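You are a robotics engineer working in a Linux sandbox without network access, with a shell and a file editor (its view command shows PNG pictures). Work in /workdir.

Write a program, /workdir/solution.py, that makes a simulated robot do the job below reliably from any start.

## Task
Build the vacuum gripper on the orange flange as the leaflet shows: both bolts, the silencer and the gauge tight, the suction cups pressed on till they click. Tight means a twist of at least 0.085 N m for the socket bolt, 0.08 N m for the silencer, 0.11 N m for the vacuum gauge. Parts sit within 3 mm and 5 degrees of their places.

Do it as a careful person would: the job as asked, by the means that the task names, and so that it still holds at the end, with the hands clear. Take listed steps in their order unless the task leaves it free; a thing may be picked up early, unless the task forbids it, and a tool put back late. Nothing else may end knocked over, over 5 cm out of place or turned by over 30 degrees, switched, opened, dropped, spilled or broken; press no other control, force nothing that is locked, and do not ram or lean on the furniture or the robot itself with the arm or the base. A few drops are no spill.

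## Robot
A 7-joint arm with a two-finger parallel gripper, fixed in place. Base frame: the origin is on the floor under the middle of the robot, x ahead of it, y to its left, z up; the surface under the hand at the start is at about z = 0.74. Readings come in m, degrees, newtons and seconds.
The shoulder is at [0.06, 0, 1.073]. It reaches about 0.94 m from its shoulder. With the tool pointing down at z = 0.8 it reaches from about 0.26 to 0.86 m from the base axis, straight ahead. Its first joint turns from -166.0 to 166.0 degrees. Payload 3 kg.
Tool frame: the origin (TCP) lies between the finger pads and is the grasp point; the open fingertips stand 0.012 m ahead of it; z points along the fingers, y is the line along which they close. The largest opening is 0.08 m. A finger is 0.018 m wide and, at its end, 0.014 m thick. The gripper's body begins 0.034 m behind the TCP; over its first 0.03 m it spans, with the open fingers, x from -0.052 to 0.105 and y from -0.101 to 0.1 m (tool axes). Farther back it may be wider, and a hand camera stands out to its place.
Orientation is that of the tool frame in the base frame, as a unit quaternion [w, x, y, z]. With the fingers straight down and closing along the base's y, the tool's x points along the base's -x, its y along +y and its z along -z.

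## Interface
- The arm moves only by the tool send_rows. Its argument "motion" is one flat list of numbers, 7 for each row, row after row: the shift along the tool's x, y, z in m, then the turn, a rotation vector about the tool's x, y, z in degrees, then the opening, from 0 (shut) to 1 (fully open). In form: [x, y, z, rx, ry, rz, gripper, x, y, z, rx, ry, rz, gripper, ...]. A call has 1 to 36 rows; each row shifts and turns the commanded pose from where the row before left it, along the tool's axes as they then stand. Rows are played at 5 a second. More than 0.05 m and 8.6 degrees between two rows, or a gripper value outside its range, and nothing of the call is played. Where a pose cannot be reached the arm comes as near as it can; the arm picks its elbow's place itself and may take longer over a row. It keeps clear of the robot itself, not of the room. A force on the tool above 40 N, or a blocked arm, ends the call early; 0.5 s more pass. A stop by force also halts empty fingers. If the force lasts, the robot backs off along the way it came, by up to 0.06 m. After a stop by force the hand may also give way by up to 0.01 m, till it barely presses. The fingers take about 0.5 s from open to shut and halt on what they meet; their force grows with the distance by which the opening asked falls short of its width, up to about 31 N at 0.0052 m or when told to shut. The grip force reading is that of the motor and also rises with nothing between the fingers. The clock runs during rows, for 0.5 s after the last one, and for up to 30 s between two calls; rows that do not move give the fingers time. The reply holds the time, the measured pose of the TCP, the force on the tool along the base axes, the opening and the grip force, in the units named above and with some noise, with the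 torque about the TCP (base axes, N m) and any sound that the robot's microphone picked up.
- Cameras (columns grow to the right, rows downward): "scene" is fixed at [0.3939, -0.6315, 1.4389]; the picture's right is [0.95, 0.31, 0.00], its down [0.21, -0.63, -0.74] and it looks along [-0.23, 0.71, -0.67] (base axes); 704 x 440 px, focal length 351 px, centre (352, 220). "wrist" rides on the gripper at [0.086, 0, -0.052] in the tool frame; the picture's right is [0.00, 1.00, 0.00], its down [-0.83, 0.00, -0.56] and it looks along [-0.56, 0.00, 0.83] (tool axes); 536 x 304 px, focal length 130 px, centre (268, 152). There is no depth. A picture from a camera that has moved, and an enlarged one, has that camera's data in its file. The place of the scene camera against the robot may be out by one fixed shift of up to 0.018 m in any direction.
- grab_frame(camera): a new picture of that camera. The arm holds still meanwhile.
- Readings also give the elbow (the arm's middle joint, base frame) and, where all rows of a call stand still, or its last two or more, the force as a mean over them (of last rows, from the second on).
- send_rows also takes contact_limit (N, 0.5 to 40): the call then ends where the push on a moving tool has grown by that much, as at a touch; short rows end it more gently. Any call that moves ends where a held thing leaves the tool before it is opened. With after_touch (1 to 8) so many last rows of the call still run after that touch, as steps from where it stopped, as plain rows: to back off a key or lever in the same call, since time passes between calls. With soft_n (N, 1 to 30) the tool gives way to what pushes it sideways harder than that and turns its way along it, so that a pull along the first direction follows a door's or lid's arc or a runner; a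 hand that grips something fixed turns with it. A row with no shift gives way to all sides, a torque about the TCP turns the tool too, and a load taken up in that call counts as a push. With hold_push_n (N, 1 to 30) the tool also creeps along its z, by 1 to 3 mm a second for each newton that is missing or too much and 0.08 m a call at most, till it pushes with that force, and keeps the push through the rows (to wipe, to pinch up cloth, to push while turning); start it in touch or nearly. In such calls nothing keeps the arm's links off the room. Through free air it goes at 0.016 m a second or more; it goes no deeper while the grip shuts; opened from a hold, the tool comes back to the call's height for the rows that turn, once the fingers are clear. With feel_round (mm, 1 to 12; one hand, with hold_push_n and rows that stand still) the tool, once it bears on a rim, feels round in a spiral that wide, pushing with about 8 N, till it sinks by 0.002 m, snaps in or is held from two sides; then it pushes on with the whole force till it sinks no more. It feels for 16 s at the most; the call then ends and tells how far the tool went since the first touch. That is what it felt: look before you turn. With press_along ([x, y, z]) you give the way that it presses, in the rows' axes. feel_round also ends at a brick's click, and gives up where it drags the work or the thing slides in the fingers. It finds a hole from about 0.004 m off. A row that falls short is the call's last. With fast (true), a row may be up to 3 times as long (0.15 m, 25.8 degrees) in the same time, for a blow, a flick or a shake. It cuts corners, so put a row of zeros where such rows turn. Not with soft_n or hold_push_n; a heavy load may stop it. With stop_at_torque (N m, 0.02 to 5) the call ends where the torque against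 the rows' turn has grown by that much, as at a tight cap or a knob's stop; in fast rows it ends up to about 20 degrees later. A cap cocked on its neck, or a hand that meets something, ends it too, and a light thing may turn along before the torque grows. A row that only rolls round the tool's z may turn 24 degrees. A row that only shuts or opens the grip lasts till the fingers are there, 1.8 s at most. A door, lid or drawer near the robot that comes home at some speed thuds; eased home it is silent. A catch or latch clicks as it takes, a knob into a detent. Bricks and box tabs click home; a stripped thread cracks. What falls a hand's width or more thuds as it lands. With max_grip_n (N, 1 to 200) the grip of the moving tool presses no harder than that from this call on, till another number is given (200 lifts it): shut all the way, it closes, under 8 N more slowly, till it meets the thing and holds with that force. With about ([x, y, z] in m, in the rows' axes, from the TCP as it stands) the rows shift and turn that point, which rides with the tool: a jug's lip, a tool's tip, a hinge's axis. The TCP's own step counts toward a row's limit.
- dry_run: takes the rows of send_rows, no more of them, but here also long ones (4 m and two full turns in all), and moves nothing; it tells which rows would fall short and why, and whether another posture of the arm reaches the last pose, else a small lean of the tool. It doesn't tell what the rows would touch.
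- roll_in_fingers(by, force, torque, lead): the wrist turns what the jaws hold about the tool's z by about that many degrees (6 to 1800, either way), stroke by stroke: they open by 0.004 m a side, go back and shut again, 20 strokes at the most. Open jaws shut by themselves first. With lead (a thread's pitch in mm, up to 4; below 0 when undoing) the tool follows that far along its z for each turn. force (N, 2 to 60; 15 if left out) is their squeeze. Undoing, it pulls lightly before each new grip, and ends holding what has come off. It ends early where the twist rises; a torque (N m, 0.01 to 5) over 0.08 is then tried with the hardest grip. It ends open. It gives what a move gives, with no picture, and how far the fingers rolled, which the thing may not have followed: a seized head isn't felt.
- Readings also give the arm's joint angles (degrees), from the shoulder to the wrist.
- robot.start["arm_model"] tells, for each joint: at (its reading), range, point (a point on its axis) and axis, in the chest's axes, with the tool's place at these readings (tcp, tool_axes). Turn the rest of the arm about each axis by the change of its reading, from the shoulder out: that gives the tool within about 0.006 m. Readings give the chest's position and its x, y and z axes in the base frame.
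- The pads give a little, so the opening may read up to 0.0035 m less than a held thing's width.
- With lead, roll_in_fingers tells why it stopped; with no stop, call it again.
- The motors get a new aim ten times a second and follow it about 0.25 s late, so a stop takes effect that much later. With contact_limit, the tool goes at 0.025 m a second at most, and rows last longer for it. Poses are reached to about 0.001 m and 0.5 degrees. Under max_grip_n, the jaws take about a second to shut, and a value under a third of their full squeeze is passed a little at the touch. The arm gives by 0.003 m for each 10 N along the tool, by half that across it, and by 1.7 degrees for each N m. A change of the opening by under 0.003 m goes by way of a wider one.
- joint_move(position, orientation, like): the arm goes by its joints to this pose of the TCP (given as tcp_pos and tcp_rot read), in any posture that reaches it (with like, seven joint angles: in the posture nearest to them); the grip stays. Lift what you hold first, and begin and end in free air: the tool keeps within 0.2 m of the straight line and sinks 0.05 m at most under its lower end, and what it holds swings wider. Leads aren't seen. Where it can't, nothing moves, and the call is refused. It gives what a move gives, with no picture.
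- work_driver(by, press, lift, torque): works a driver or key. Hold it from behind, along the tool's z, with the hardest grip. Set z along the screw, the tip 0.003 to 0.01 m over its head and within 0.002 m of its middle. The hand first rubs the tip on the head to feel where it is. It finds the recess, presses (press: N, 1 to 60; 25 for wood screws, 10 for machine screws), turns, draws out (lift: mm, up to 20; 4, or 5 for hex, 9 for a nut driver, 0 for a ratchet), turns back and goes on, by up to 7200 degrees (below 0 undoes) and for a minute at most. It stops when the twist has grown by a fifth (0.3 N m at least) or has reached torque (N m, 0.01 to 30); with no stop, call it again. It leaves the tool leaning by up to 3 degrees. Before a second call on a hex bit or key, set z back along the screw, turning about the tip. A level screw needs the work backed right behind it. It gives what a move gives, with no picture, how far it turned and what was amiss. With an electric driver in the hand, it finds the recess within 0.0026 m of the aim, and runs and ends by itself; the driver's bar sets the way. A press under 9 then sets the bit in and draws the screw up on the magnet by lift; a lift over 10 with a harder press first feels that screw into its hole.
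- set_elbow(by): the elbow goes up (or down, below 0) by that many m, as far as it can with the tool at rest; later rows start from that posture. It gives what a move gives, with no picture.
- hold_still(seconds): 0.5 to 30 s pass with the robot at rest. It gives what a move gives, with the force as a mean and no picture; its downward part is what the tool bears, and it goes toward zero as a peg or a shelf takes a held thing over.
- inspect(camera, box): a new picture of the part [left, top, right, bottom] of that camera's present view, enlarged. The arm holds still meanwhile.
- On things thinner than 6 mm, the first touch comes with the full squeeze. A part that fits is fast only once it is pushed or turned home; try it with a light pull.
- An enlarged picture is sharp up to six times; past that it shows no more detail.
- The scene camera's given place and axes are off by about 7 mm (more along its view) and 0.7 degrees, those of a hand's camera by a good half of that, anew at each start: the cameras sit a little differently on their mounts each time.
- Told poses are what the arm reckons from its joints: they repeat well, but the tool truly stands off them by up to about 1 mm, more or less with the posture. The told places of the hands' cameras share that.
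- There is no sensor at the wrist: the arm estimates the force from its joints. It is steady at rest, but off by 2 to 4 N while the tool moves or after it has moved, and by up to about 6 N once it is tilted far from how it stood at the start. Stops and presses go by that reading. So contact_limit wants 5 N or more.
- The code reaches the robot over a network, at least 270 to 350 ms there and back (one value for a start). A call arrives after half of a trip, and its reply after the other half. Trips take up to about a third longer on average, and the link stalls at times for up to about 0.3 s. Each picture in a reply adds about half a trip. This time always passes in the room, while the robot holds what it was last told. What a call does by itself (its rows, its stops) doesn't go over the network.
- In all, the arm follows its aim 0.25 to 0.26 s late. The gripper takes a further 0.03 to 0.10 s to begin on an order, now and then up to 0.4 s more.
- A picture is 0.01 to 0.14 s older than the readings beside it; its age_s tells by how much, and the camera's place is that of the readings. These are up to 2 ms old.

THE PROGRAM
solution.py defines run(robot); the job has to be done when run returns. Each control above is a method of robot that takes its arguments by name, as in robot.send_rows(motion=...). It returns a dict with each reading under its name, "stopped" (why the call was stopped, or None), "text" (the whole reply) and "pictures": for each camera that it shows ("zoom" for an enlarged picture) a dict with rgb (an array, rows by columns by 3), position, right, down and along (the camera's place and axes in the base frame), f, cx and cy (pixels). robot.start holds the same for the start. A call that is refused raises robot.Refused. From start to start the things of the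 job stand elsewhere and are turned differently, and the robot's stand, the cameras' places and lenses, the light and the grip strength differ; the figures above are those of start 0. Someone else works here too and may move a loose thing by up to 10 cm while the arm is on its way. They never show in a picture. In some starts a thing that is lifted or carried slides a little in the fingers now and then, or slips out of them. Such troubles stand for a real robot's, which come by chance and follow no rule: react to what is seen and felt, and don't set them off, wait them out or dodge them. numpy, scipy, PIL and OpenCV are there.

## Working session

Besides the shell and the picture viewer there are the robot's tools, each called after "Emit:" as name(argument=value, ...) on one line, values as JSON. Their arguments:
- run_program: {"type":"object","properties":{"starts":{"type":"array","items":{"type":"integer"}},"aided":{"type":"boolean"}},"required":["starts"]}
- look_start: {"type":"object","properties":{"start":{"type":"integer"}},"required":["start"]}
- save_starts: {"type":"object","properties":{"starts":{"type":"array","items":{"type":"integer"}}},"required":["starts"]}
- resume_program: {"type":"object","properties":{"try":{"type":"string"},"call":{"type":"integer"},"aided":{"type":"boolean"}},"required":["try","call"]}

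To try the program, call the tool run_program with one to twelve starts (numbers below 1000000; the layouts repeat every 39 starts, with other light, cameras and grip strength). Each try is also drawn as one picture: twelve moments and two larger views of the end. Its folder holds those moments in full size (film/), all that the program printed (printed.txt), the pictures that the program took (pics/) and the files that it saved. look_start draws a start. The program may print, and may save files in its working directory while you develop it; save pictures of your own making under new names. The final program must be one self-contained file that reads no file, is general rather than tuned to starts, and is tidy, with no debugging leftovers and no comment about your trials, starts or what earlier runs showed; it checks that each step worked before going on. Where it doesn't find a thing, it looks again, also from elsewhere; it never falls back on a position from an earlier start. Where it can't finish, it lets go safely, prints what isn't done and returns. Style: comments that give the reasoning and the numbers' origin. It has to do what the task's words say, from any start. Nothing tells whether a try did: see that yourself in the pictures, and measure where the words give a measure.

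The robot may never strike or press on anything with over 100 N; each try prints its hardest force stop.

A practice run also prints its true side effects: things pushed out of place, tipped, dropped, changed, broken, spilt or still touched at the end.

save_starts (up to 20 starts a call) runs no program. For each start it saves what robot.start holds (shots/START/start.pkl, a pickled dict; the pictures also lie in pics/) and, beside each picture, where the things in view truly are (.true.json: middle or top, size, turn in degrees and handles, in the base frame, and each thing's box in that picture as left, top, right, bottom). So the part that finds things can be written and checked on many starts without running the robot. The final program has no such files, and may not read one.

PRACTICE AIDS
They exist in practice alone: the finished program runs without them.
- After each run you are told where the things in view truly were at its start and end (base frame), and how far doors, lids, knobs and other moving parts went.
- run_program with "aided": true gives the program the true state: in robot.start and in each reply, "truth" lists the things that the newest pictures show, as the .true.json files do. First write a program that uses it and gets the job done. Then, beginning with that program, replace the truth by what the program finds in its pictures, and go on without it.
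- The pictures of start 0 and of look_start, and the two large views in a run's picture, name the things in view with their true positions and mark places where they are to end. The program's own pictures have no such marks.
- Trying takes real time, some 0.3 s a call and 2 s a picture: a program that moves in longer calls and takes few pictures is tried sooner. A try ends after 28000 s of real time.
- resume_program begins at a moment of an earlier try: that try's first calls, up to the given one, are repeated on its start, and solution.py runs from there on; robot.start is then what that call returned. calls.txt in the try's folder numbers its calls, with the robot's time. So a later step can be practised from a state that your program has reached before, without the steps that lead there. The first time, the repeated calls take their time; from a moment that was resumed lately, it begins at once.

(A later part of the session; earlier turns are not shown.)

```bash
cd /workdir; cat src/10_geometry.py src/20_arm.py
```

```text
"""Build the vacuum gripper on the orange flange, in the order of the leaflet.

Lengths are in mm and angles in degrees; only the calls to the robot use metres.
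A pose is a 4 x 4 matrix. A part's own frame has its origin in the middle of its
underside, with z up as it stands in the finished gripper.
"""
import itertools

import cv2
import numpy as np
from scipy import ndimage
from scipy.spatial import cKDTree
from scipy.spatial.transform import Rotation

BENCH = 740.0  # height of the bench, from the robot's description
UP = np.array([0.0, 0.0, 1.0])


class Trouble(Exception):
    """A step did not work; the text says what was seen or felt."""


# ---------------------------------------------------------------- poses

def shift(x=0.0, y=0.0, z=0.0):
    pose = np.eye(4)
    pose[:3, 3] = x, y, z
    return pose


def turn(x=0.0, y=0.0, z=0.0):
    """The pose of a rotation vector."""
    pose = np.eye(4)
    pose[:3, :3] = cv2.Rodrigues(np.radians([x, y, z]))[0]
    return pose


def nudge(six):
    """The pose of a shift (three numbers) and a rotation vector (three more)."""
    return shift(*six[:3]) @ turn(*six[3:])


def invert(pose):
    back = np.eye(4)
    back[:3, :3] = pose[:3, :3].T
    back[:3, 3] = -pose[:3, 3] @ pose[:3, :3]
    return back


def place(pose, points):
    return np.asarray(points, float) @ pose[:3, :3].T + pose[:3, 3]


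def rotation_of(pose):
    return Rotation.from_matrix(pose[:3, :3]).as_rotvec(degrees=True)


def gap(a, b):
    """Distance and angle between two poses."""
    step = invert(a) @ b
    return np.linalg.norm(step[:3, 3]), np.linalg.norm(rotation_of(step))


def azimuth(vector):
    return np.degrees(np.arctan2(vector[1], vector[0]))


def wrap(angle, low=-180.0):
    return (angle - low) % 360.0 + low


def tilt_of(pose):
    return np.degrees(np.arccos(np.clip(pose[2, 2], -1, 1)))


def hand_pose(at, yaw, lean=0.0):
    """Fingers down at `at`, the camera side facing `yaw` and raised by `lean`."""
    return shift(*at) @ turn(z=yaw) @ turn(x=180) @ turn(y=lean)


def yaw_of(tool):
    """Where the camera side faces; read off the closing line, which stays level."""
    return azimuth(tool[:3, 1]) + 90.0


def raised(pose, by):
    return shift(z=by) @ pose


def backed(tool, by):
    return tool @ shift(z=-by)


def grid(*axes):
    return np.stack(np.meshgrid(*axes, indexing="ij"), -1)


def span(low, high, step):
    return np.linspace(low, high, max(2, int(np.ceil(abs(high - low) / step)) + 1))


# ---------------------------------------------------------------- the arm

class Arm:
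    """Moves in base coordinates, on top of the robot's relative rows."""

    # The wrist turns from -209 to 119 degrees; paths cut the circle in the gap between.
    WRIST_CUT = -225.0

    def __init__(self, robot):
        self.robot = robot
        start = robot.start
        model = start["arm_model"]
        chest = 1000 * np.array(start["chest position"])
        self.rest = np.array(model["at"])
        self.limits = np.array(model["range"])
        self.axes = np.array(model["axis"])
        self.pivots = 1000 * np.array(model["point"]) + chest
        self.rest_tool = shift(*(1000 * np.array(model["tcp"]) + chest))
        self.rest_tool[:3, :3] = np.array(model["tool_axes"]).T
        self.shoulder = self.pivots[0]
        self.sounds = []
        self.note(start)
        self.aim = self.pose.copy()
        self.opening = 80.0

    def note(self, reply):
        self.reply = reply
        w, x, y, z = reply["tcp_rot"]
        self.pose = shift(*(1000 * np.array(reply["tcp_pos"])))
        self.pose[:3, :3] = Rotation.from_quat([x, y, z, w]).as_matrix()
        self.width = 1000 * reply["width"]
        self.force = np.array(reply.get("mean force", reply["wrist_force"]))
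        self.sounds += [str(reply["heard"])] if "heard" in reply else []
        return reply

    def call(self, name, **given):
        return self.note(getattr(self.robot, name)(**given))

    # -- kinematics, for planning only

    def forward(self, angles):
        chain, pivots, axes = np.eye(4), [], []
        for axis, pivot, by in zip(self.axes, self.pivots, angles - self.rest):
            pivots.append(place(chain, pivot))
            axes.append(chain[:3, :3] @ axis)
            joint = turn(*(axis * by))
            joint[:3, 3] = pivot - joint[:3, :3] @ pivot
            chain = chain @ joint
        return chain @ self.rest_tool, np.array(pivots), np.array(axes)

    def wrist_turn(self, tool):
        """About what the last joint reads at this pose."""
        return wrap(azimuth(tool[:3, 3] - self.shoulder) + 180 - yaw_of(tool), self.WRIST_CUT)

    def posture(self, tool):
        """Joint angles and pivots for a pose with the elbow up, or None if it is out of easy reach."""
        angles = np.array([azimuth(tool[:3, 3] - self.shoulder), 25, 0, 100, 0, 60, self.wrist_turn(tool)])
        # The third joint swings the elbow aside, which it does only as far as it must.
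        damping = np.diag([25.0, 25, 4000, 25, 200, 25, 25])
        for _ in range(30):
            now, pivots, axes = self.forward(angles)
            miss = np.r_[tool[:3, 3] - now[:3, 3], 300 * np.radians(rotation_of(tool @ invert(now)))]
            if np.linalg.norm(miss) < 0.5:
                break
            effect = np.c_[np.cross(axes, now[:3, 3] - pivots), 300 * axes]
            step = np.linalg.solve(effect @ effect.T + damping, effect @ miss)
            angles += np.degrees(step) * min(1.0, 0.5 / np.abs(step).max())
        else:
            return None
        inside = (angles > self.limits[:, 0] + 5).all() and (angles < self.limits[:, 1] - 5).all()
        # The arm is straight when its elbow reads 27 degrees; a forearm rolled far may flip the wrist.
        return (angles, pivots) if inside and angles[3] > 38 and abs(angles[4]) < 55 else None

    # -- moving

    def between(self, start, goal, steps):
        """Poses along a straight line; the hand turns the way round that its wrist allows."""
        yaws = yaw_of(start), yaw_of(goal)
        swing = wrap(azimuth(goal[:3, 3] - self.shoulder) - azimuth(start[:3, 3] - self.shoulder))
        spin = swing - self.wrist_turn(goal) + self.wrist_turn(start)
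        first, last = (turn(z=-yaw) @ shift(*-pose[:3, 3]) @ pose for yaw, pose in zip(yaws, (start, goal)))
        tip = rotation_of(invert(first) @ last)
        count = steps(np.linalg.norm(goal[:3, 3] - start[:3, 3]), abs(spin) + np.linalg.norm(tip))
        return [shift(*(start[:3, 3] + part * (goal[:3, 3] - start[:3, 3]))) @ turn(z=yaws[0] + part * spin)
                @ first @ turn(*(part * tip)) for part in np.arange(1, count + 1) / count]

    def play(self, poses, **options):
        """Send poses as rows. Returns why the robot stopped, or None."""
        for begin in range(0, len(poses), 36):
            motion = []
            for pose in poses[begin:begin + 36]:
                step = invert(self.aim) @ pose
                motion += [*(step[:3, 3] / 1000), *rotation_of(step), self.opening / 80]
                self.aim = pose
            reply = self.call("send_rows", motion=[float(value) for value in motion], **options)
            if reply["stopped"] or "out of reach" in reply["text"]:
                self.aim = self.pose.copy()
                return reply["stopped"] or "it is out of reach"
        return None

    def leave_to(self, name, **given):
        """Call a control that moves the hand by itself, and take over where it ends."""
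        reply = self.call(name, **given)
        self.aim = self.pose.copy()
        return reply

    def line(self, goal, speed, start=None):
        """Rows to the goal at `speed` mm a second; the robot plays five a second, of 8.6 degrees at most."""
        return self.between(self.aim if start is None else start, goal,
                            lambda far, angle: max(1, int(np.ceil(max(5 * far / speed, angle / 8.0)))))

    def go(self, *goals, speed=150.0):
        """Move through free air."""
        poses = []
        for goal in goals:
            poses += self.line(goal, speed, poses[-1] if poses else None)
        stopped = self.play(poses)
        if not stopped and not self.arrived():
            self.call("hold_still", seconds=0.5)
            if not self.arrived() and np.linalg.norm(self.force) < 9:
                # Nothing is in the way, so the robot's aim has drifted from the one kept here.
                self.aim = self.pose.copy()
                stopped = self.play(self.line(goals[-1], 30))
        if stopped or not self.arrived(6.0):
            self.aim = self.pose.copy()
            raise Trouble(f"the arm did not get where it was sent ({stopped or 'it fell short'})")

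    def lag(self):
        """How far the hand stands sideways from its aim."""
        return (self.aim - self.pose)[:3, 3] * [1, 1, 0]

    def home_in(self, goal, back, point=(0, 0, 0), within=0.35):
        """Come in, against the direction `back`, so that `point` of the tool really stands where the goal has it.

        Friction leaves the joints up to 2 mm off their aim, and tiny moves stick. The miss stays
        the same during a descent, so it is read off and the descent is repeated with it allowed for.
        """
        bias = self.lag()
        for attempt in range(5):
            self.go(shift(*bias) @ goal, speed=20)
            miss = place(self.pose, point) - place(goal, point)
            if (np.hypot(*miss[:2]) < within + 0.08 * attempt and abs(miss[2]) < 1.0) or attempt == 4:
                return
            bias -= miss
            self.go(shift(*(bias + 7 * back)) @ goal, speed=35)

    def lower(self, goal, force, speed=12.0):
        """Go straight down to the goal's height, or until something pushes back with `force`."""
        self.play(self.line(raised(self.aim, goal[2, 3] - self.aim[2, 3]), speed), contact_limit=force)

    def arrived(self, within=2.5):
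        far, angle = gap(self.pose, self.aim)
        return far < within and angle < within / 2.7

    def jaws(self, opening, force=None):
        """Set the fingers; an opening of 0 grips with `force` newtons."""
        self.opening = float(np.clip(opening, 0, 80))
        self.play([self.aim] * 2, **({"max_grip_n": force} if force else {}))
```

```bash
cd /workdir; cat src/30_camera.py src/40_shapes.py src/50_fit.py
```

```text
# ---------------------------------------------------------------- pictures

class View:
    """One picture with its camera. The camera's axes are right, down and along."""

    def __init__(self, picture, correction=np.eye(4)):
        self.rgb = picture["rgb"]
        self.focal = picture["f"]
        self.centre = np.array([picture["cx"], picture["cy"]]) - 0.5  # pixel 0 spans 0 to 1
        self.told = shift(*(1000 * picture["position"]))
        axes = np.stack([picture["right"], picture["down"], picture["along"]], 1)
        self.told[:3, :3] = Rotation.from_matrix(axes).as_matrix()
        self.pose = self.told @ correction
        self.smooth = cv2.GaussianBlur(self.rgb.astype(np.float32), (0, 0), 0.7)

    def project(self, points, camera=None):
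        camera = self.pose if camera is None else camera
        local = (points - camera[:3, 3]) @ camera[:3, :3]
        return self.centre + self.focal * local[..., :2] / np.maximum(local[..., 2:], 1e-3)

    def shows(self, pixels, border=2):
        height, width = self.rgb.shape[:2]
        return ((pixels >= border) & (pixels <= [width - 1 - border, height - 1 - border])).all(-1)

    def sample(self, image, pixels):
        """Values of an image of this view's size at a two-dimensional array of pixels."""
        return cv2.remap(image, pixels.astype(np.float32), None, cv2.INTER_LINEAR, borderMode=cv2.BORDER_REPLICATE)


class HandCamera:
    """The wrist camera. `correction` takes its told place to the true one."""

    FOCAL, CENTRE, SIZE = 130.1, np.array([268.0, 152.0]), np.array([536.0, 304.0])
    # Its told place on the hand: 86 mm out, 52 mm back, looking inward by 34.2 degrees.
    MOUNT = shift(86.4, 0, -52) @ turn(y=-34.17) @ turn(z=90)

    def __init__(self, arm):
        self.arm = arm
        self.correction = np.eye(4)

    def pixels(self, points, tool):
        local = place(invert(tool @ self.MOUNT @ self.correction), points)
        return self.CENTRE + self.FOCAL * local[..., :2] / np.maximum(local[..., 2:], 1e-3)

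    def whole(self):
        return View(self.arm.robot.grab_frame(camera="wrist")["pictures"]["wrist"], self.correction)

    def part(self, low, high):
        """An enlarged part of the picture; past six times there is no more detail."""
        size = self.SIZE * np.clip(((high - low) / self.SIZE).max(), 1 / 6, 1)
        low = np.clip((low + high - size) / 2, 0, self.SIZE - size)
        box = [int(round(value)) for value in (*low, *(low + size))]
        return View(self.arm.robot.inspect(camera="wrist", box=box)["pictures"]["zoom"], self.correction)

    def mosaic(self):
        """The picture down to the fingers, put together from four parts enlarged 8/3 times."""
        tiles = [[self.arm.robot.inspect(camera="wrist", box=[left, top, left + 201, top + 114])["pictures"]["zoom"]
                  for left in (67, 268)] for top in (0, 114)]
        rgb = np.vstack([np.hstack([tile["rgb"] for tile in row]) for row in tiles])
        return View({**tiles[0][0], "rgb": rgb}, self.correction)

    def close_up(self, points):
        pixels = np.clip(self.pixels(points, self.arm.pose), 0, self.SIZE)
        return self.part(pixels.min(0), pixels.max(0))

    def tool_at(self, view):
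        """Where the hand stood for a picture."""
        return view.told @ invert(self.MOUNT)


# ---------------------------------------------------------------- shapes of the things

class Shape:
    """A thing as turned bodies and slabs, with the edges that show in pictures.

    turned: (x, y, [(radius, z), ...]) with z rising; their outlines are edges too.
    slabs:  (low corner, high corner); with a `rounding`, their outlines are edges too.
    rings:  (x, y, z, radius) circles, and lines: (from, to), that show as edges.
    """

    def __init__(self, turned=(), slabs=(), rings=(), lines=(), outlined=True, rounding=0.0):
        self.cones = [(x, y, *a, *b) for x, y, profile in turned for a, b in zip(profile, profile[1:]) if b[1] > a[1]]
        self.slabs = [np.array(slab, float) for slab in slabs]
        self.rings, self.lines, self.outlined, self.rounding = list(rings), list(lines), outlined, rounding
        self.length = max([cone[5] for cone in self.cones] + [high[2] for _, high in self.slabs])

    def edges(self, eye):
        """Points on the edges, and the edges' directions there, as seen from `eye`."""
        points, along = [], []
        for x, y, z, radius in self.rings:
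            angle = np.linspace(0, 2 * np.pi, int(np.clip(5 * radius, 20, 72)), endpoint=False)
            cos, sin = np.cos(angle), np.sin(angle)
            points.append(np.c_[x + radius * cos, y + radius * sin, z + 0 * cos])
            along.append(np.c_[-sin, cos, 0 * cos])
        lines = list(self.lines)
        for x, y, r0, z0, r1, z1 in self.cones if self.outlined else ():
            # A line of sight grazes a cone where the cone's radius at eye level is its tangent's foot.
            grazing = (r0 + (r1 - r0) * (eye[2] - z0) / (z1 - z0)) / max(np.hypot(eye[0] - x, eye[1] - y), 1e-6)
            if z1 - z0 > 2.5 and abs(grazing) < 1:
                for angle in np.arctan2(eye[1] - y, eye[0] - x) + np.arccos(grazing) * np.array([1, -1]):
                    cos, sin = np.cos(angle), np.sin(angle)
                    lines.append(((x + r0 * cos, y + r0 * sin, z0), (x + r1 * cos, y + r1 * sin, z1)))
        for slab in self.slabs if self.rounding else ():
            # Each rounded edge is a rod along an edge of the slab's core.
            corners = dots(*(slab + [[self.rounding], [-self.rounding]]).T)
            for start, end in itertools.combinations(corners, 2):
                if (start != end).sum() == 1:
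                    out = np.cross(end - start, eye - start)
                    out *= self.rounding / np.linalg.norm(out)
                    lines += [(start + out, end + out), (start - out, end - out)]
        for start, end in np.array(lines, float):
            length = np.linalg.norm(end - start)
            count = int(np.clip(length / 1.5, 2, 30))
            points.append(start + np.outer((np.arange(count) + 0.5) / count, end - start))
            along.append(np.tile((end - start) / length, (count, 1)))
        return np.concatenate(points), np.concatenate(along)

    def contains(self, points, grown=-0.15):
        inside = np.zeros(points.shape[:-1], bool)
        height = points[..., 2]
        for x, y, r0, z0, r1, z1 in self.cones:
            level = (height > z0 - grown) & (height < z1 + grown)
            near = points[level]
            radius = np.interp(near[:, 2], (z0, z1), (r0, r1)) + grown
            inside[level] |= (near[:, 0] - x) ** 2 + (near[:, 1] - y) ** 2 < radius ** 2
        for low, high in self.slabs:
            beyond = np.maximum(low - points, points - high) + self.rounding
            if self.rounding:
                inside |= np.linalg.norm(np.maximum(beyond, 0), axis=-1) < self.rounding + grown
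            else:
                inside |= (beyond < grown).all(-1)
        return inside

    def pieces(self, step):
        """For each of its convex pieces, points all over the surface."""
        for x, y, r0, z0, r1, z1 in self.cones:
            levels = [(np.interp(z, (z0, z1), (r0, r1)), z) for z in span(z0, z1, step)]
            levels += [(r, z) for edge, z in ((r0, z0), (r1, z1)) for r in span(0, edge, step)[:-1]]
            yield np.concatenate([hoop(radius, z, x, y, step) for radius, z in levels])
        for low, high in self.slabs:
            block = grid(*(span(a, b, step) for a, b in zip(low, high))).reshape(-1, 3)
            yield block[((block == low) | (block == high)).any(1)]

    def skin(self, step=4.0):
        return np.concatenate(list(self.pieces(step)))


def hoop(radius, z, x=0.0, y=0.0, step=6.0):
    angle = np.linspace(0, 2 * np.pi, max(int(2 * np.pi * radius / step), 6 if radius else 1), endpoint=False)
    return np.c_[x + radius * np.cos(angle), y + radius * np.sin(angle), z + 0 * angle]


def dots(xs, ys, zs):
    return grid(xs, ys, zs).reshape(-1, 3).astype(float)


def rod(radius, low, high, x=0.0, y=0.0):
    return x, y, [(radius, low), (radius, high)]


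def border(half_x, half_y, z, corner):
    """The four straight edges of a rectangle with rounded corners."""
    return [edge for side in (1, -1) for edge in (
        ((corner - half_x, side * half_y, z), (half_x - corner, side * half_y, z)),
        ((side * half_x, corner - half_y, z), (side * half_x, half_y - corner, z)))]


# All sizes were measured in close-up pictures. Bolts and dowels lie on a circle of 19 mm;
# the thick dowel is on the +y side, and so disc and plate go on in one way only.
BOLT_PLACES = ((19.0, 0.0), (-19.0, 0.0))
STEM_PLACES = tuple(itertools.product((70.0, -70.0), (28.0, -28.0)))
PORT_PLACE = (45.0, 0.0)
FLANGE_TOP = BENCH + 50.0

# The flange's frame lies in its top face.
FLANGE = Shape(
    turned=[rod(32, -42, -19), rod(29, -19, 0), rod(8, 0, 4), rod(4, 0, 24, y=19), rod(2.5, 0, 24, y=-19)],
    slabs=[((-55, -45, -50), (55, 45, -42))],
    rings=[(0, 0, 0, 28.9)] + [(x, y, 0, 3.1) for x, y in BOLT_PLACES]
    + [(x, y, -40.7, 4.9) for x in (45, -45) for y in (35, -35)],
    outlined=False)
FLANGE_FACE = Shape(turned=[rod(32, -42, -19), rod(29, -19, 0)], rings=[(0, 0, 0, 29), (0, 0, -19, 32), (0, 0, -42, 32)])
DOWELS = Shape(turned=[rod(4, 0, 23, y=19), rod(2.5, 0, 23, y=-19)], rings=[(0, 19, 23, 4), (0, -19, 23, 2.5)])

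DISC = Shape(
    turned=[rod(28.4, 0, 14)],
    rings=[(0, 0, 14, 28.4), (0, 0, 0, 28.4), (0, 0, 14, 8.5), (0, 19, 14, 4.4), (0, -19, 14, 2.9)]
    + [(x, y, 14, 3.45) for x, y in BOLT_PLACES])
PLATE = Shape(
    turned=[rod(10, 7, 26.5), rod(7.45, 7, 37.6, *PORT_PLACE), rod(6, 7, 22, x=-45)]
    + [(x, y, [(5, 7), (5, 39.6), (3.3, 39.6), (3.3, 46.5)]) for x, y in STEM_PLACES],
    slabs=[((-84, -41, 0), (84, 41, 7))],
    rings=[(0, 19, 7, 4.3), (0, -19, 7, 2.75), (0, 0, 26.1, 6.2), (*PORT_PLACE, 37.1, 4.6), (*PORT_PLACE, 37.6, 7.45)]
    + [(x, y, 7, 3.35) for x, y in BOLT_PLACES] + [(x, y, 46.2, 3.3) for x, y in STEM_PLACES],
    lines=border(84, 41, 7, 12))
BOLT = Shape(turned=[(0, 0, [(1.8, 0), (3, 1.8), (3, 26.2), (4.85, 26.2), (4.85, 31.9)])],
             rings=[(0, 0, 31.9, 4.85), (0, 0, 26.2, 4.85), (0, 0, 1.8, 3)])
CARTRIDGE = Shape(turned=[(0, 0, [(5, 0), (5.9, 1), (6, 34.7), (4.5, 36.2)])],
                  rings=[(0, 0, 36.2, 2.2), (0, 0, 34.7, 6), (0, 0, 1, 5.9)])
SILENCER = Shape(turned=[(0, 0, [(13.05, 0), (13.05, 25.9), (11.8, 27.1)])], rings=[(0, 0, 25.9, 13.05), (0, 0, 0.3, 13.05)])
GAUGE = Shape(turned=[(0, 0, [(4.5, 0), (4.5, 15.4), (14.8, 15.4), (14.8, 25.6), (13.5, 27.2)])],
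              rings=[(0, 0, 27.2, 12.6), (0, 0, 25.6, 14.8), (0, 0, 15.4, 14.8), (0, 0, 0.4, 4.5)])
CUP = Shape(turned=[(0, 0, [(7.2, 0), (7.5, 1.2), (7.5, 10.8), (13, 14), (13, 15.5), (8.5, 19.8), (15, 25), (15, 26)])],
            rings=[(0, 0, 26, 15), (0, 0, 25, 15), (0, 0, 14, 13), (0, 0, 0.3, 7.2)])

KEY = Shape(turned=[rod(2.8, 0, 78)], slabs=[((-9, -28, 78), (9, 28, 96))], rings=[(0, 0, 0.3, 2.7)], rounding=4.5)
KEY_SEAT = shift(50, 0, 5)  # where the key's tip stands in the drilled block
BLOCK = Shape(slabs=[((-68, -24, 0), (68, 24, 22))], lines=border(68, 24, 22, 3),
              rings=[(x, 0, 22, radius) for x, radius in ((50, 3.3), (12, 6.3), (-20, 3.2), (-50, 3.2))])
BOARD = Shape(turned=[rod(3, 6, 15, x) for x in (-69, -23, 23, 69)], slabs=[((-95, -22, 0), (95, 22, 6))],
              lines=border(95, 22, 6, 3), outlined=False)
STAND = Shape(turned=[rod(19, 0, 10)], rings=[(0, 0, 10, 19), (0, 0, 10, 4.4)])
LEAFLET = Shape(slabs=[((-215, 0, 0), (215, 3, 318))])  # its frame leans back with it


def finger_slabs(opening):
    """The fingers in the tool's frame: a 14 mm tip, and a shank that bends outward by 12 mm."""
    slabs = []
    for side in (1, -1):
        for half_x, inner, outer, z0, z1 in ((9, 0, 14, -7, 12), (10, 3, 20, -15, -7), (10.5, 8, 26, -34, -15)):
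            y0, y1 = sorted((side * (opening / 2 + inner), side * (opening / 2 + outer)))
            slabs.append(((-half_x, y0, z0), (half_x, y1, z1)))
    return slabs


# The rest of the hand, from side views: body, the box on its back, camera, the camera's stalk, wrist.
HAND_SLABS = [((-21, -101, -60), (21, 101, -34)), ((-28, -103, -135), (28, 103, -60)),
              ((-54, -19, -85), (-28, 19, -47)), ((74, -19, -88), (102, 19, -51)), ((74, -19, -90), (112, 19, -62)),
              ((28, -8, -104), (74, 8, -68)), ((-45, -45, -200), (45, 45, -112))]


def hand_shape(opening):
    return Shape(slabs=finger_slabs(opening) + HAND_SLABS[:1])


# ---------------------------------------------------------------- fitting shapes to pictures

RAY_STEPS = np.r_[np.arange(1, 10, 1.0), np.arange(10, 110, 2.0)]
HAND_STEPS = np.arange(60, 125, 4.0)  # the hand stands this far from its camera


def in_sight(points, eye, bodies):
    """Which points none of the (shape, pose) bodies hides from `eye`."""
    rays = eye - points
    lengths = np.linalg.norm(rays, axis=1, keepdims=True)
    steps = np.c_[np.minimum(RAY_STEPS, lengths), np.maximum(lengths - HAND_STEPS, 1)]
    path = points[:, None] + (rays / lengths)[:, None] * steps[..., None]
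    hidden = np.zeros(len(points), bool)
    for shape, pose in bodies:
        hidden |= shape.contains(place(invert(pose), path)).any(1)
    return ~hidden


class Outline:
    """The edges of a shape that one picture should show, and where it does show them."""

    def __init__(self, shape, pose, view, others=()):
        self.view = view
        eye = view.pose[:3, 3]
        points, along = shape.edges(place(invert(pose), eye))
        world = place(pose, points)
        keep = in_sight(world, eye, [(shape, pose), *others, *getattr(view, "screens", ())])
        keep &= view.shows(view.project(world))
        self.points, self.along = points[keep], along[keep]
        self.scale = view.focal / np.linalg.norm(pose[:3, 3] - eye)  # pixels per mm

    def drawn(self, pose):
        """Pixels of the edge points and the edges' normals there."""
        pixels = self.view.project(place(pose, self.points))
        tangent = self.view.project(place(pose, self.points + 0.1 * self.along)) - pixels
        tangent /= np.linalg.norm(tangent, axis=1, keepdims=True) + 1e-9
        return pixels, tangent[:, ::-1] * [-1, 1]

    def scores(self, poses, blur):
        """For each pose, how well edges of the right direction lie under the outline (0 to 1)."""
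        if not len(self.points):
            return np.zeros(len(poses))
        image = cv2.GaussianBlur(self.view.smooth, (0, 0), max(0.3, blur * self.scale))
        dx, dy = (cv2.Sobel(image, cv2.CV_32F, *order) * (1 + blur * self.scale) / 8 for order in ((1, 0), (0, 1)))
        field = np.dstack([(dx * dx - dy * dy).sum(2), 2 * (dx * dy).sum(2)])  # the gradient, its angle doubled
        poses = np.array(poses)
        world = self.points @ poses[:, :3, :3].transpose(0, 2, 1) + poses[:, None, :3, 3]
        pixels = self.view.project(world)
        tx, ty = np.moveaxis(self.view.project(world + 0.1 * self.along @ poses[:, :3, :3].transpose(0, 2, 1)) - pixels, -1, 0)
        seen = self.view.sample(field, pixels)
        across = (seen[..., 0] * (ty * ty - tx * tx) - seen[..., 1] * 2 * tx * ty) / (tx * tx + ty * ty + 1e-12)
        strength = np.sqrt(np.maximum(across, 0)) * self.view.shows(pixels)
        return (strength / (strength + 8)).mean(1)

    def match(self, pose, reach):
        """Look across each edge, up to `reach` mm, for the strongest step in colour."""
        pixels, self.normals = self.drawn(pose)
        if not len(pixels):
            self.found, self.weights = pixels, np.zeros(0)
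            return
        reach = max(2.0, reach * self.scale)
        offsets = np.arange(-reach - 1, reach + 1.01, 0.5)
        across = pixels[:, None] + self.normals[:, None] * offsets[:, None]
        sideways = self.normals[:, None, ::-1] * [1, -1]
        profile = sum(self.view.sample(self.view.smooth, across + side * sideways) for side in (-1, 0, 1)) / 3
        slope = np.linalg.norm(profile[:, 2:] - profile[:, :-2], axis=2)
        before, middle, after, offsets = slope[:, :-2], slope[:, 1:-1], slope[:, 2:], offsets[2:-2]
        merit = middle * (middle >= before) * (middle > after) * np.exp(-(offsets / reach) ** 2)
        best = np.arange(len(pixels)), merit.argmax(1)
        bend = np.minimum(before[best] - 2 * middle[best] + after[best], -1e-6)
        offset = offsets[best[1]] + 0.25 * (before[best] - after[best]) / bend
        self.found = pixels + self.normals * offset[:, None]
        # Steps under 4 grey levels a pixel are grain; from 25 on they count in full.
        self.weights = np.minimum(1, middle[best] / 25) * (middle[best] > 4) * (merit[best] > 0)

    def misses(self, pose, camera=None):
        return ((self.view.project(place(pose, self.points), camera) - self.found) * self.normals).sum(1)

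    def borne_out(self, pose):
        """Which edge points have a picture edge within 0.3 mm (or a pixel)."""
        return (self.weights > 0) & (np.abs(self.misses(pose)) < max(1.0, 0.3 * self.scale))


def solve_robustly(misses, weights, spread, start, slack):
    """Gauss-Newton with Cauchy weights; `spread` is how far each value is expected from zero."""
    values, free = start.copy(), np.flatnonzero(spread)
    for _ in range(4):
        now = misses(values)
        effect = np.stack([(misses(values + 0.01 * np.eye(len(values))[i]) - now) / 0.01 for i in free], 1)
        # Neighbouring edge points err alike, so each counts as if it were 2 pixels uncertain.
        weight = weights / (1 + (now / slack) ** 2) / 2.0 ** 2
        prior = np.diag(1 / spread[free] ** 2)
        values[free] -= np.linalg.solve(effect.T * weight @ effect + prior,
                                        effect.T * weight @ now + prior @ values[free])
    return values


class Fit:
    """A shape's pose fitted to pictures. `support` is the share of its edges that they bear out."""

    def __init__(self, shape, pose, views, spread, others=(), reaches=(1.5, 0.8, 0.5, 0.4), about=np.eye(4)):
        spread, values = np.array(spread, float), np.zeros(6)
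        pivot, back = pose @ about, invert(about)
        for round_, reach in enumerate(reaches):
            if round_ in (0, 2):
                self.outlines = [Outline(shape, pose, view, others) for view in views]
            for outline in self.outlines:
                outline.match(pose, reach)
            values = solve_robustly(
                lambda six: np.concatenate([outline.misses(pivot @ nudge(six) @ back) for outline in self.outlines]),
                np.concatenate([outline.weights for outline in self.outlines]), spread, values, max(0.6, 1.5 * reach))
            pose = pivot @ nudge(values) @ back
        good = [outline.borne_out(pose) for outline in self.outlines]
        self.pose, self.change = pose, values
        self.support = sum(map(np.sum, good)) / max(sum(map(len, good)), 20)
        self.last_support = good[-1].sum() / max(len(good[-1]), 20)


def best_of(shape, poses, views, others=(), blur=0.4):
    """The pose, of many that are alike, under which the pictures show the most of a shape."""
    middle = poses[len(poses) // 2]
    scores = sum(Outline(shape, middle, view, others).scores(poses, blur) for view in views)
    return poses[int(np.argmax(scores))]


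def shifted(pose, reach, step):
    """A pose moved about on the bench."""
    return [shift(x, y) @ pose for x in span(-reach, reach, step) for y in span(-reach, reach, step)]


def spun(pose, reach, step):
    return [pose @ turn(z=angle) for angle in span(-reach, reach, step)]


def search(shape, pose, views, reach, others=()):
    """Slide a shape over the bench, coarsely and then finely, to where it shows best."""
    step = max(0.7, reach / 20)
    pose = best_of(shape, shifted(pose, reach, step), views, others, blur=step / 2)
    return best_of(shape, shifted(pose, 1.5 * step, step / 2), views, others, blur=step / 4)


def pattern(marks, pose, views, others):
    """How much fine pattern the pictures show at these points on a round part's side."""
    found = [np.zeros(1)]
    for view in views:
        eye = place(invert(pose), view.pose[:3, 3])
        facing = marks[:, :2] @ eye[:2] > 0.75 * np.hypot(*marks[0, :2]) * np.hypot(*eye[:2])
        points = place(pose, marks[facing])
        points = points[in_sight(points, view.pose[:3, 3], [*others, *view.screens])]
        light, scale = np.log(view.smooth.sum(2) + 20), view.focal / np.linalg.norm(eye)
        fine = cv2.GaussianBlur(light, (0, 0), 0.12 * scale) - cv2.GaussianBlur(light, (0, 0), 0.5 * scale)
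        if len(points):
            found.append(view.sample(fine, view.project(points)[None])[0])
    return np.abs(np.concatenate(found)).mean()


def calibrate(views, flange):
    """The hand camera's correction and the flange's pose, from pictures of the flange all round.

    Turning the wrist over a fixed thing shows where the camera sits against the hand's axis.
    Its height cannot be told from the flange's, so the flange is held at its known height.
    """
    outlines = []
    for view in views:
        guesses = [search(FLANGE, raised(flange, by), [view], 24) for by in (-7, 0, 7)]
        fit = max((Fit(FLANGE, guess, [view], (5, 5, 5, 1, 1, 3), reaches=(2.5, 1.5, 0.8, 0.5)) for guess in guesses),
                  key=lambda fit: fit.support)
        if fit.support > 0.6:
            outlines += fit.outlines
    if len(outlines) < len(views) - 1:
        raise Trouble("the flange does not show well enough to calibrate the hand camera")

    def misses(values):
        return np.concatenate([outline.misses(flange @ nudge(values[6:]), outline.view.told @ nudge(values[:6]))
                               for outline in outlines])

    values = np.zeros(12)
    weights = np.concatenate([outline.weights for outline in outlines])
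    for slack in (30, 3, 0.8):
        values = solve_robustly(misses, weights, np.array([5, 5, 5, 1, 1, 1, 20, 20, 0, 0, 0, 5.0]), values, slack)
    return nudge(values[:6]), flange @ nudge(values[6:])
```

```bash
cd /workdir; cat src/60_find.py src/70_cell.py
```

```text
# ---------------------------------------------------------------- finding the things

SEEN, CLOTH, RED, GREEN, BLUE, YELLOW, BRASS, WOOD, WHITE, GREY, DARK, BLACK = (1 << bit for bit in range(12))
ANY_PAINT = (1 << 12) - 1


def spot_flange(view):
    """How well, and about where, a picture shows something orange with blue bench all round it."""
    ground = grid(span(-400, 1000, 4), span(-1000, 1000, 4), [BENCH + 22])[:, :, 0]
    pixels = view.project(ground)
    _, red, blue = np.moveaxis(view.sample(tints(view), pixels), -1, 0)
    orange = view.shows(pixels) & (red > 0.5) & (red < 1.3) & (blue < -0.15)
    bench = view.shows(pixels) & (blue - red > 0.08) & (blue > -0.02)
    radius = np.linalg.norm(grid(span(-120, 120, 4), span(-120, 120, 4)), axis=-1)

    def share(mask, within):
        return cv2.filter2D(mask.astype(np.float32), -1, (within / within.sum()).astype(np.float32))

    score = np.minimum(share(orange, radius < 42), 0.15) * share(bench, (radius > 70) & (radius < 115)) ** 3
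    score = ndimage.gaussian_filter(score, 3)
    return score.max(), ground[np.unravel_index(score.argmax(), score.shape)]


def tints(view):
    """Logarithms of brightness, of red against green and of blue against green."""
    red, green, blue = np.moveaxis(np.log(view.smooth + 8), -1, 0)
    return np.dstack([green, red - green, blue - green])


def sort_paints(view, cloth):
    """Mark each pixel with its paints. They are told against the bench's blue, which cancels the light.

    The bounds lie about midway between the values that the paints take in pictures.
    """
    tint = tints(view)
    bare = np.abs(tint[..., 1:] - cloth[1:]).max(-1) < 0.08
    light, red, blue = np.moveaxis(tint - (np.median(tint[bare], 0) if bare.mean() > 0.02 else cloth), -1, 0)
    neutral = (np.abs(red - 0.15) < 0.1) & (np.abs(blue + 0.13) < 0.12)
    dull = (np.abs(red) < 0.35) & (np.abs(blue) < 0.25)
    warm = (red > 0.22) & (red < 0.6)
    view.paints = (SEEN + CLOTH * ((np.abs(red + 0.02) < 0.09) & (np.abs(blue - 0.03) < 0.1) & (light > -0.75))
                   + RED * (red > 0.9) + GREEN * ((red < -0.4) & (blue < 0.0)) + BLUE * ((red < -0.15) & (blue > 0.28))
                   + YELLOW * (warm & (blue < -1.0)) + BRASS * (warm & (blue < -0.55))
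                   + WOOD * (warm & (blue < -0.28) & (blue > -0.75))
                   + WHITE * (neutral & (light > 0.15)) + GREY * (neutral & (light > -0.7))
                   + DARK * (dull & (light < -0.35)) + BLACK * (dull & (light < -0.7))).astype(np.uint16)


def paints_at(view, points):
    """The paints that a picture shows at these points; 0 where it tells nothing."""
    pixels = view.project(points)
    shown = view.shows(pixels, 0)
    column, row = np.moveaxis(np.rint(pixels * shown[..., None]).astype(int), -1, 0)
    return view.paints[row, column] * shown


def wipe(view, shape, pose, paints=ANY_PAINT):
    """Take the pixels that a known thing explains out of the search for others."""
    cover = np.zeros(view.paints.shape, np.uint8)
    for piece in shape.pieces(6.0):
        points = place(pose, piece)
        points = points[(points - view.pose[:3, 3]) @ view.pose[:3, 2] > 5]
        if len(points):
            cv2.fillConvexPoly(cover, cv2.convexHull(np.rint(view.project(points)).astype(np.int32)), 1)
    cover = cv2.dilate(cover, np.ones((5, 5), np.uint8)) > 0
    view.paints[cover & (view.paints & paints > 0)] = 0


class Kind:
    """A kind of thing.

    patches: (paint, points) that tell it in pictures; the first is the one that is looked for.
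    paints:  all that it shows.
    tilts:   the angles of its axis from upright at which it can rest on the bench.
    spin:    after how many degrees about its axis it looks the same again; 0 if it is round.
    marks:   points on rings or ribs near its bottom, where its outline does not tell the ends apart.
    """

    def __init__(self, name, shape, patches, paints, tilts=(0,), spin=0, marks=None):
        self.name, self.shape, self.patches, self.paints = name, shape, patches, paints
        self.spin, self.marks = spin, marks
        self.skin = shape.skin(4.0 if shape.length < 100 else 10.0)
        self.middle = np.array([0, 0, shape.length / 2])
        self.rests = []
        for tilt in tilts:
            rest = turn(x=-tilt) @ shift(*-self.middle)
            self.rests.append(raised(rest, -place(rest, self.skin)[:, 2].min()))

    def likeness(self, poses, views):
        """For each pose, how far the pictures show the patches in their paints (0 to 1)."""
        poses, product = np.array(poses), 1.0
        for paint, points in self.patches:
            world = points @ poses[:, :3, :3].transpose(0, 2, 1) + poses[:, None, :3, 3]
            seen = np.concatenate([paints_at(view, world) for view in views], 1)
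            # A patch that is hidden in nearly all pictures counts as half missing.
            doubt = 0.2 * len(points)
            product = product * ((seen & paint > 0).sum(1) + doubt / 2) / ((seen > 0).sum(1) + doubt)
        return product ** (1 / len(self.patches))


class Thing:
    def __init__(self, kind, pose, mounted=False):
        self.kind, self.pose, self.mounted = kind, pose, mounted
        self.perched = False  # loose, but caught on the way to its seat

    @property
    def middle(self):
        return place(self.pose, self.kind.middle)

    @property
    def skin(self):
        return place(self.pose, self.kind.skin)

    @property
    def body(self):
        return self.kind.shape, self.pose


def lies(pose):
    return 20 < tilt_of(pose) < 160


def hoops(*levels, step=6.0):
    return np.concatenate([hoop(radius, z, step=step) for radius, z in levels])


METAL = WHITE | GREY | BLACK
flange_kind = Kind("flange", FLANGE, [], METAL | WOOD | BRASS)
leaflet_kind = Kind("leaflet", LEAFLET, [(GREY, dots(span(-208, 208, 26), [0], (5, 12, 60))),
                                         (CLOTH, np.r_[dots(span(-208, 208, 26), [-6], [-4]),
                                                       dots((-223, 223), [0], span(4, 40, 6))])], ANY_PAINT, [34], 360)
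key_kind = Kind("hex key", KEY, [(YELLOW, dots((-6, 6), span(-25, 25, 7), (81, 93)))], YELLOW | BRASS | GREY | BLACK, spin=180)
block_kind = Kind("drilled block", BLOCK, [(WOOD, dots(span(-64, 64, 16), (-20, -10, 10, 20), (3, 21)))],
                  WOOD | BRASS | BLACK, spin=180)
board_kind = Kind("peg board", BOARD, [(WOOD, dots(span(-91, 91, 13), (-18, -8, 8, 18), [6]))], WOOD | METAL, spin=180)
stand_kind = Kind("gauge stand", STAND, [(WOOD, hoops((9, 10), (17, 10))), (CLOTH, hoops((30, 5)))], WOOD | BRASS | BLACK)
plate_kind = Kind("gripper plate", PLATE,
                  [(GREY, dots(span(-78, 78, 13), (-37, -14, 14, 37), [7])), (BRASS, hoop(5, 20, *PORT_PLACE, 3)),
                   (BRASS, np.concatenate([dots([x], [y], span(12, 42, 6)) for x, y in STEM_PLACES]))],
                  METAL | BRASS | WOOD | BLUE, spin=360)
disc_kind = Kind("adapter disc", DISC, [(RED, hoops((12.5, 14), (26, 14), (26, 2)))], RED | BLACK)
cup_kind = Kind("suction cup", CUP, [(GREEN, hoops((5, 2), (5, 7), (11, 15.6), (8, 22), (13.5, 25)))], GREEN | BLACK, (0, 180, 79, 67))
gauge_kind = Kind("vacuum gauge", GAUGE, [(WHITE | DARK, hoops((5, 27), (10, 27), (13, 17), (13, 22))),
                                          (DARK, hoops((14.2, 18), (14.2, 25))), (WHITE, hoops((6, 27), (10.5, 27)))],
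                  METAL | BRASS | WOOD, (0, 180, 90, 55))
silencer_kind = Kind("silencer", SILENCER, [(GREY, hoops((5, 27), (11, 26), (11.5, 14), (11.5, 2)))], METAL, (0, 180, 90),
                     marks=hoops(*[(13.05, z) for z in span(5, 9.5, 1)], step=0.5))
cartridge_kind = Kind("ejector cartridge", CARTRIDGE, [(BLUE, hoops(*[(4, z) for z in span(2, 34, 5)]))], BLUE | BLACK, (0, 180, 90),
                      marks=hoops(*[(6, ring + z) for ring in (5, 15) for z in span(-1, 1, 0.25)], step=1))
bolt_kind = Kind("socket bolt", BOLT, [(BLACK, hoops(*[(1.2, z) for z in span(2, 24, 4)], (3.2, 27), (3.2, 31)))], BLACK, (0, 180, 86))

# Large things come first, since they explain pixels that look like the small ones.
INVENTORY = ((block_kind, 1), (board_kind, 1), (plate_kind, 1), (disc_kind, 1), (stand_kind, 1), (cup_kind, 4),
             (gauge_kind, 1), (silencer_kind, 1), (cartridge_kind, 1), (bolt_kind, 2))


def floor_at(points, things):
    """The height of what would bear a part at these places: the bench, or a flat thing on it."""
    floor = np.full(points.shape[:-1], BENCH)
    for thing in things:
        local = place(invert(thing.pose), points)[..., :2]
        for low, high in thing.kind.shape.slabs if thing.kind not in (key_kind, leaflet_kind) else ():
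            over = ((local > low[:2]) & (local < high[:2])).all(-1)
            floor[over] = np.maximum(floor[over], thing.pose[2, 3] + high[2])
    return floor


def sweep(kind, rest, spot, views, reach, spin=360):
    """The likest pose of a thing that rests near `spot`, and its likeness."""
    size = np.ptp(place(rest, kind.skin)[:, :2], axis=0).max() / 2
    turning = kind.spin or 0 < tilt_of(rest) < 179
    swing = spin / 2 if turning else 0
    while True:
        step = reach / 4
        twist = np.degrees(step / size)
        offsets = dots(span(-reach, reach, step), span(-reach, reach, step), [0])
        poses = np.array([spot @ turn(z=angle) for angle in (span(-swing, swing, twist) if swing else [0])])
        poses = np.repeat(poses[None], len(offsets), 0)
        poses[..., :3, 3] += offsets[:, None]
        poses = poses.reshape(-1, 4, 4)
        scores = kind.likeness(poses @ rest, views)
        # Of poses that score alike, the middle one is the best guess.
        best = poses[scores >= scores.max() - 0.005]
        spot = best[np.linalg.norm(best[:, :3, 3] - best[:, :3, 3].mean(0), axis=1).argmin()]
        if step < 1.2:
            return spot @ rest, scores.max()
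        reach, swing = 1.4 * step, 1.4 * twist * bool(swing)


def settle(kind, pose, views, things, reaches=(2.5, 1.5, 1.0, 0.7)):
    """Fit a resting thing by its edges: it may shift and turn on the bench, but hardly rise."""
    level = invert(pose) @ shift(*place(pose, kind.middle))
    turning = kind.spin or 1 < tilt_of(pose) < 179
    near = [thing.body for thing in things if np.linalg.norm(thing.middle - pose[:3, 3]) < 200]
    return Fit(kind.shape, pose, views, (4, 4, 1.5, 0, 0, 5 * bool(turning)), near, reaches, level)


class Search:
    """Finds things on the bench in a set of painted views, round those that are known."""

    STEP = 3.0

    def __init__(self, views, bench, known):
        self.views, self.things = views, []
        # The bench is 1.3 m wide and 0.7 m deep, with the flange near its middle.
        self.ground = place(bench, grid(span(-600, 700, self.STEP), span(-400, 450, self.STEP), [-50])[:, :, 0])
        cloth = sum(paints_at(view, self.ground) & CLOTH > 0 for view in views) > 0
        patches, _ = ndimage.label(ndimage.binary_opening(cloth, iterations=3))
        largest = np.argwhere(patches == np.bincount(patches.ravel())[1:].argmax() + 1)
        area = cv2.fillConvexPoly(np.zeros(cloth.shape, np.uint8), cv2.convexHull(largest[:, ::-1].astype(np.int32)), 1)
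        self.area = ndimage.binary_erosion(area, iterations=3)
        for thing in known:
            self.add(thing)

    def add(self, thing):
        self.things.append(thing)
        for view in self.views:
            wipe(view, *thing.body, thing.kind.paints)

    def spots(self, kind, count):
        """Places where all views agree on the kind's paint."""
        paint, points = kind.patches[0]
        floor = self.ground.copy()
        floor[..., 2] = floor_at(floor, self.things)
        votes = 0
        for rest in kind.rests:
            seen = np.array([paints_at(view, floor + UP * place(rest, points)[:, 2].mean()) for view in self.views])
            votes = np.maximum(votes, ((seen & paint > 0).sum(0) / ((seen > 0).sum(0) + 0.5)) ** 2)
        size = np.linalg.norm(points[:, :2], axis=1).mean() / self.STEP
        votes = ndimage.gaussian_filter(votes * self.area, max(0.7, 0.7 * size))
        peaks = (votes == ndimage.maximum_filter(votes, int(size) + 5)) & (votes > 0.15 * votes.max())
        return floor[peaks][np.argsort(-votes[peaks])[:count]]

    def find(self, kind, count):
        """Add up to `count` things of a kind. Returns how many were found."""
        guesses, found = [], 0
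        for spot in self.spots(kind, count + 3):
            reach = 40 if kind.spin else 12
            for rest in kind.rests:
                pose, likeness = sweep(kind, rest, shift(*spot), self.views, reach)
                if likeness > 0.45:
                    if kind is block_kind:
                        pose = search(kind.shape, pose, self.views, 10)
                    fit = settle(kind, pose, self.views, self.things)
                    # Where two ways of standing look alike, upright is the likelier.
                    merit = likeness * (0.3 + fit.support) * (1.0 if tilt_of(rest) < 1 else 0.9)
                    guesses.append((merit, Thing(kind, fit.pose)))
        for merit, thing in sorted(guesses, key=lambda guess: -guess[0]):
            if found < count and merit > 0.55 and kind.likeness([thing.pose], self.views)[0] > 0.45 and all(
                    np.linalg.norm(thing.middle - other.middle) > 10 for other in self.things):
                thing.merit = merit
                self.add(thing)
                found += 1
        return found

    def find_key(self, block, held):
        """Settle which end of the block is the key's, and add the key if it stands there."""
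        ways = block.pose, block.pose @ turn(z=180)
        poses = [pose for way in ways for pose in spun(way @ KEY_SEAT, 90, 2)]
        scores = key_kind.likeness(poses, self.views)
        if scores.max() > 0.6 and not held:
            block.pose = ways[2 * scores.argmax() // len(poses)]
            self.add(Thing(key_kind, poses[scores.argmax()]))
        else:
            block.pose = max(ways, key=lambda way: settle(block_kind, way, self.views, [], (0.7, 0.7)).support)


# ---------------------------------------------------------------- knowing the bench and moving over it

class Cell:
    """The arm, its camera and what is known of the things on the bench."""

    def __init__(self, robot):
        self.arm = Arm(robot)
        self.camera = HandCamera(self.arm)
        self.things = []
        self.flange = self.bench = self.cloth = self.search = None
        # The thing in the fingers, its pose in the tool's frame (now and at first), and how it was taken.
        self.held = self.grip = self.first_grip = self.grasp = self.lean = None

    def loose(self, kind):
        return [thing for thing in self.things if thing.kind is kind and not thing.mounted]

    def others(self, *but):
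        return [thing for thing in self.things if thing is not self.held and thing not in but]

    def obstacles(self, *but):
        return np.concatenate([np.zeros((0, 3))] + [thing.skin for thing in self.others(*but)])

    # -- clearance

    def room(self, tool, opening, points, load=False):
        """The least gap between `points` or the bench and a hand that comes in along its own axis."""
        slabs = np.array(finger_slabs(opening) + HAND_SLABS, float)
        if load:
            skin = place(self.grip, self.held.kind.skin)
            slabs = np.r_[slabs, [[skin.min(0), skin.max(0)]]]
        lowest = (tool[2, 3] + (slabs * tool[2, :3]).min(1).sum(1)).min() - BENCH
        local = place(invert(tool), points)
        local = local[(np.abs(local[:, :2]) < 150).all(1) & (local[:, 2] < slabs[:, 1, 2].max() + 30)]
        slabs[:, 0, 2] = -1000
        outside = np.maximum(np.maximum(slabs[:, :1] - local, local - slabs[:, 1:]), 0)
        return min(np.sqrt((outside ** 2).sum(2).min(initial=900)), 3 * lowest)

    def reachable(self, tool, points):
        """Whether the arm gets there with its wrist, some 65 mm in radius, clear of everything."""
        posture = self.arm.posture(tool)
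        if posture is None:
            return False
        wrist = posture[1][5]
        return wrist[2] > BENCH + 100 and np.linalg.norm(points - wrist, axis=1).min() > 90

    def within_reach(self, tool, radius):
        """The same pose, drawn in to at most `radius` from the shoulder."""
        out = (tool[:3, 3] - self.arm.shoulder) * [1, 1, 0]
        return shift(*(out * min(0.0, radius / np.linalg.norm(out) - 1))) @ tool

    def route(self, start, goal):
        """Stops on the way up, across and down to the goal, no higher than is needed to pass over everything."""
        arm, points = self.arm, self.obstacles()

        def room(tool):
            return self.room(tool, max(arm.width, arm.opening), points, self.held is not None)

        def clear(stops, least):
            return all(room(tool) > least for a, b in zip(stops, stops[1:])
                       for tool in arm.between(a, b, lambda far, angle: 1 + int(max(far / 10, angle / 5))))

        def climb(tool, height):
            # The hand crosses upright and short of full stretch, where it is free to turn.
            top = self.within_reach(hand_pose((*tool[:2, 3], height), yaw_of(tool)), 740)
            firsts = [raised(tool, np.clip(height - tool[2, 3], 0, rise)) for rise in (30, 0, 60, 100)]
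            for first in firsts + [backed(tool, 50)] * int(height - tool[2, 3] > 50):
                if clear([tool, first, top], min(room(tool) - 1, 5)):
                    return [tool, first, top]
            return None

        for height in max(start[2, 3], goal[2, 3]) + np.arange(0, 300, 15):
            up, down = climb(start, height), climb(goal, height)
            if up and down and clear([up[-1], down[-1]], 14):
                stops = up + down[::-1]
                return [stop for before, stop in zip(stops, stops[1:]) if max(gap(before, stop)) > 0.01]
        raise Trouble("there is no clear way for the hand")

    def travel(self, goal):
        self.arm.go(*self.route(self.arm.aim, goal) or [goal], speed=200)

    # -- looking

    def paint(self, view):
        sort_paints(view, self.cloth)
        tool = self.camera.tool_at(view)
        wipe(view, Shape(slabs=finger_slabs(self.arm.width)), tool)
        if self.held:
            wipe(view, self.held.kind.shape, tool @ self.grip)
        return view

    def look_at(self, *bodies):
        """A close-up of (shape, pose) bodies or of points; it knows what the hand hides in it."""
        points = np.concatenate([place(body[1], body[0].skin(8)) if isinstance(body, tuple) else body for body in bodies])
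        margin = dots((-6, 6), (-6, 6), (-6, 6))
        view = self.camera.close_up((points[:, None] + margin).reshape(-1, 3))
        view.tool = self.camera.tool_at(view)
        view.screens = [(hand_shape(self.arm.width), view.tool)]
        return view

    def all_in_place(self):
        """Whether the loose things near the hand are still there: none shows bare bench instead."""
        view = self.paint(self.camera.whole())
        for thing in self.others():
            if not thing.mounted and np.linalg.norm((thing.middle - self.arm.pose[:3, 3])[:2]) < 200:
                seen = paints_at(view, place(thing.pose, thing.kind.patches[0][1]))
                if (seen & CLOTH > 0).mean() > 0.85:
                    return False
        return True

    def look_for_flange(self):
        """About where the flange is; if it does not show from here, the arm rises and swings round to look."""
        arm = self.arm
        lookout = self.within_reach(hand_pose((*arm.aim[:2, 3], BENCH + 330), yaw_of(arm.aim)), 550)
        for swing in (None, 0, 30, 60, 30, 0, -30, -60):
            if swing is not None:
                arm.go(shift(*arm.shoulder) @ turn(z=swing) @ shift(*-arm.shoulder) @ lookout)
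            score, spot = spot_flange(self.camera.whole())
            if score > 0.02:  # the flange scores 0.03 to 0.13, other orange things under 0.01
                return np.array([*spot[:2], FLANGE_TOP])
        raise Trouble("the orange flange is not to be seen")

    def find_flange(self):
        """Find the flange, and calibrate the hand camera on it."""
        arm, camera = self.arm, self.camera
        spot = self.look_for_flange()
        facing = azimuth(spot - arm.shoulder) + 180
        arm.go(hand_pose(spot + 200 * UP, facing) @ shift(x=20), speed=200)
        view = camera.close_up(spot + dots((-90, 90), (-90, 90), (-40, 0)))
        pose = search(FLANGE_FACE, shift(*spot), [view], 55)
        pose = best_of(FLANGE, spun(pose @ turn(z=facing + 90), 90, 1.5), [view], blur=0.8)
        pose = Fit(FLANGE, pose, [view], (3, 3, 5, 0, 0, 3)).pose
        pose = raised(pose, FLANGE_TOP - pose[2, 3])
        views = []
        for swing, back, up in ((90, 0, 95), (0, 0, 95), (0, 70, 110), (-90, 70, 95), (-90, 0, 95), (-180, 0, 95)):
            arm.go(hand_pose(pose[:3, 3] + up * UP, facing - swing) @ shift(x=-back), speed=200)
            views.append(camera.close_up(place(pose, dots((-55, 55), (-45, 45), (-42, 0)))))
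        # The flange is screwed down square to the bench, so its pose serves as the bench's frame too.
        camera.correction, self.bench = calibrate(views, pose)
        for view in views:
            view.pose = view.told @ camera.correction
        pose = max((self.bench, self.bench @ turn(z=180)), key=lambda pose: Fit(
            DOWELS, pose, views, (0.1, 0.1, 1, 0, 0, 0.1), [(FLANGE_FACE, pose)], (0.6, 0.4)).support)
        self.flange = Thing(flange_kind, pose, mounted=True)
        self.things = [self.flange]

    def survey(self, thorough=False):
        """Look over the bench from 280 mm up and find all that is not yet built in; from more places if a thing is missing."""
        known = [thing for thing in self.things if thing.mounted or thing.perched]
        wanted = [(kind, count - sum(thing.kind is kind for thing in known + [self.held] if thing))
                  for kind, count in INVENTORY]
        views = []
        for places in (((-170, -30), (40, -30), (250, -30), (0, 110)),
                       ((-230, 90), (-330, -130), (-60, -170), (190, -170), (400, -130), (260, 90))):
            for x, y in places:
                tool = hand_pose(place(self.bench, (x, y, 230)), azimuth(self.bench[:, 0]) - 90)
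                tool = self.within_reach(tool, 740)
                if self.arm.posture(tool):
                    self.travel(tool)
                    views.append(self.camera.mosaic())
            if self.cloth is None:
                pixels = views[1].project(place(self.bench, grid(span(-200, 300, 10), span(-200, 150, 10), [-50])[:, :, 0]))
                self.cloth = np.median(views[1].sample(tints(views[1]), pixels)[views[1].shows(pixels)], 0)
            self.search = Search([self.paint(view) for view in views], self.bench, known)
            if not any(thing.kind is leaflet_kind for thing in known):
                pose, _ = sweep(leaflet_kind, turn(x=-34), self.bench @ shift(0, 220, -50), views, 100, 60)
                self.search.add(Thing(leaflet_kind, pose, mounted=True))
            missing = thorough
            for kind, count in wanted:
                if count and self.search.find(kind, count) < count:
                    missing = True
                elif kind is block_kind:
                    self.search.find_key(self.search.things[-1], self.held and self.held.kind is key_kind)
            self.things = self.search.things + [self.held] * bool(self.held)
            if not missing:
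                break
```

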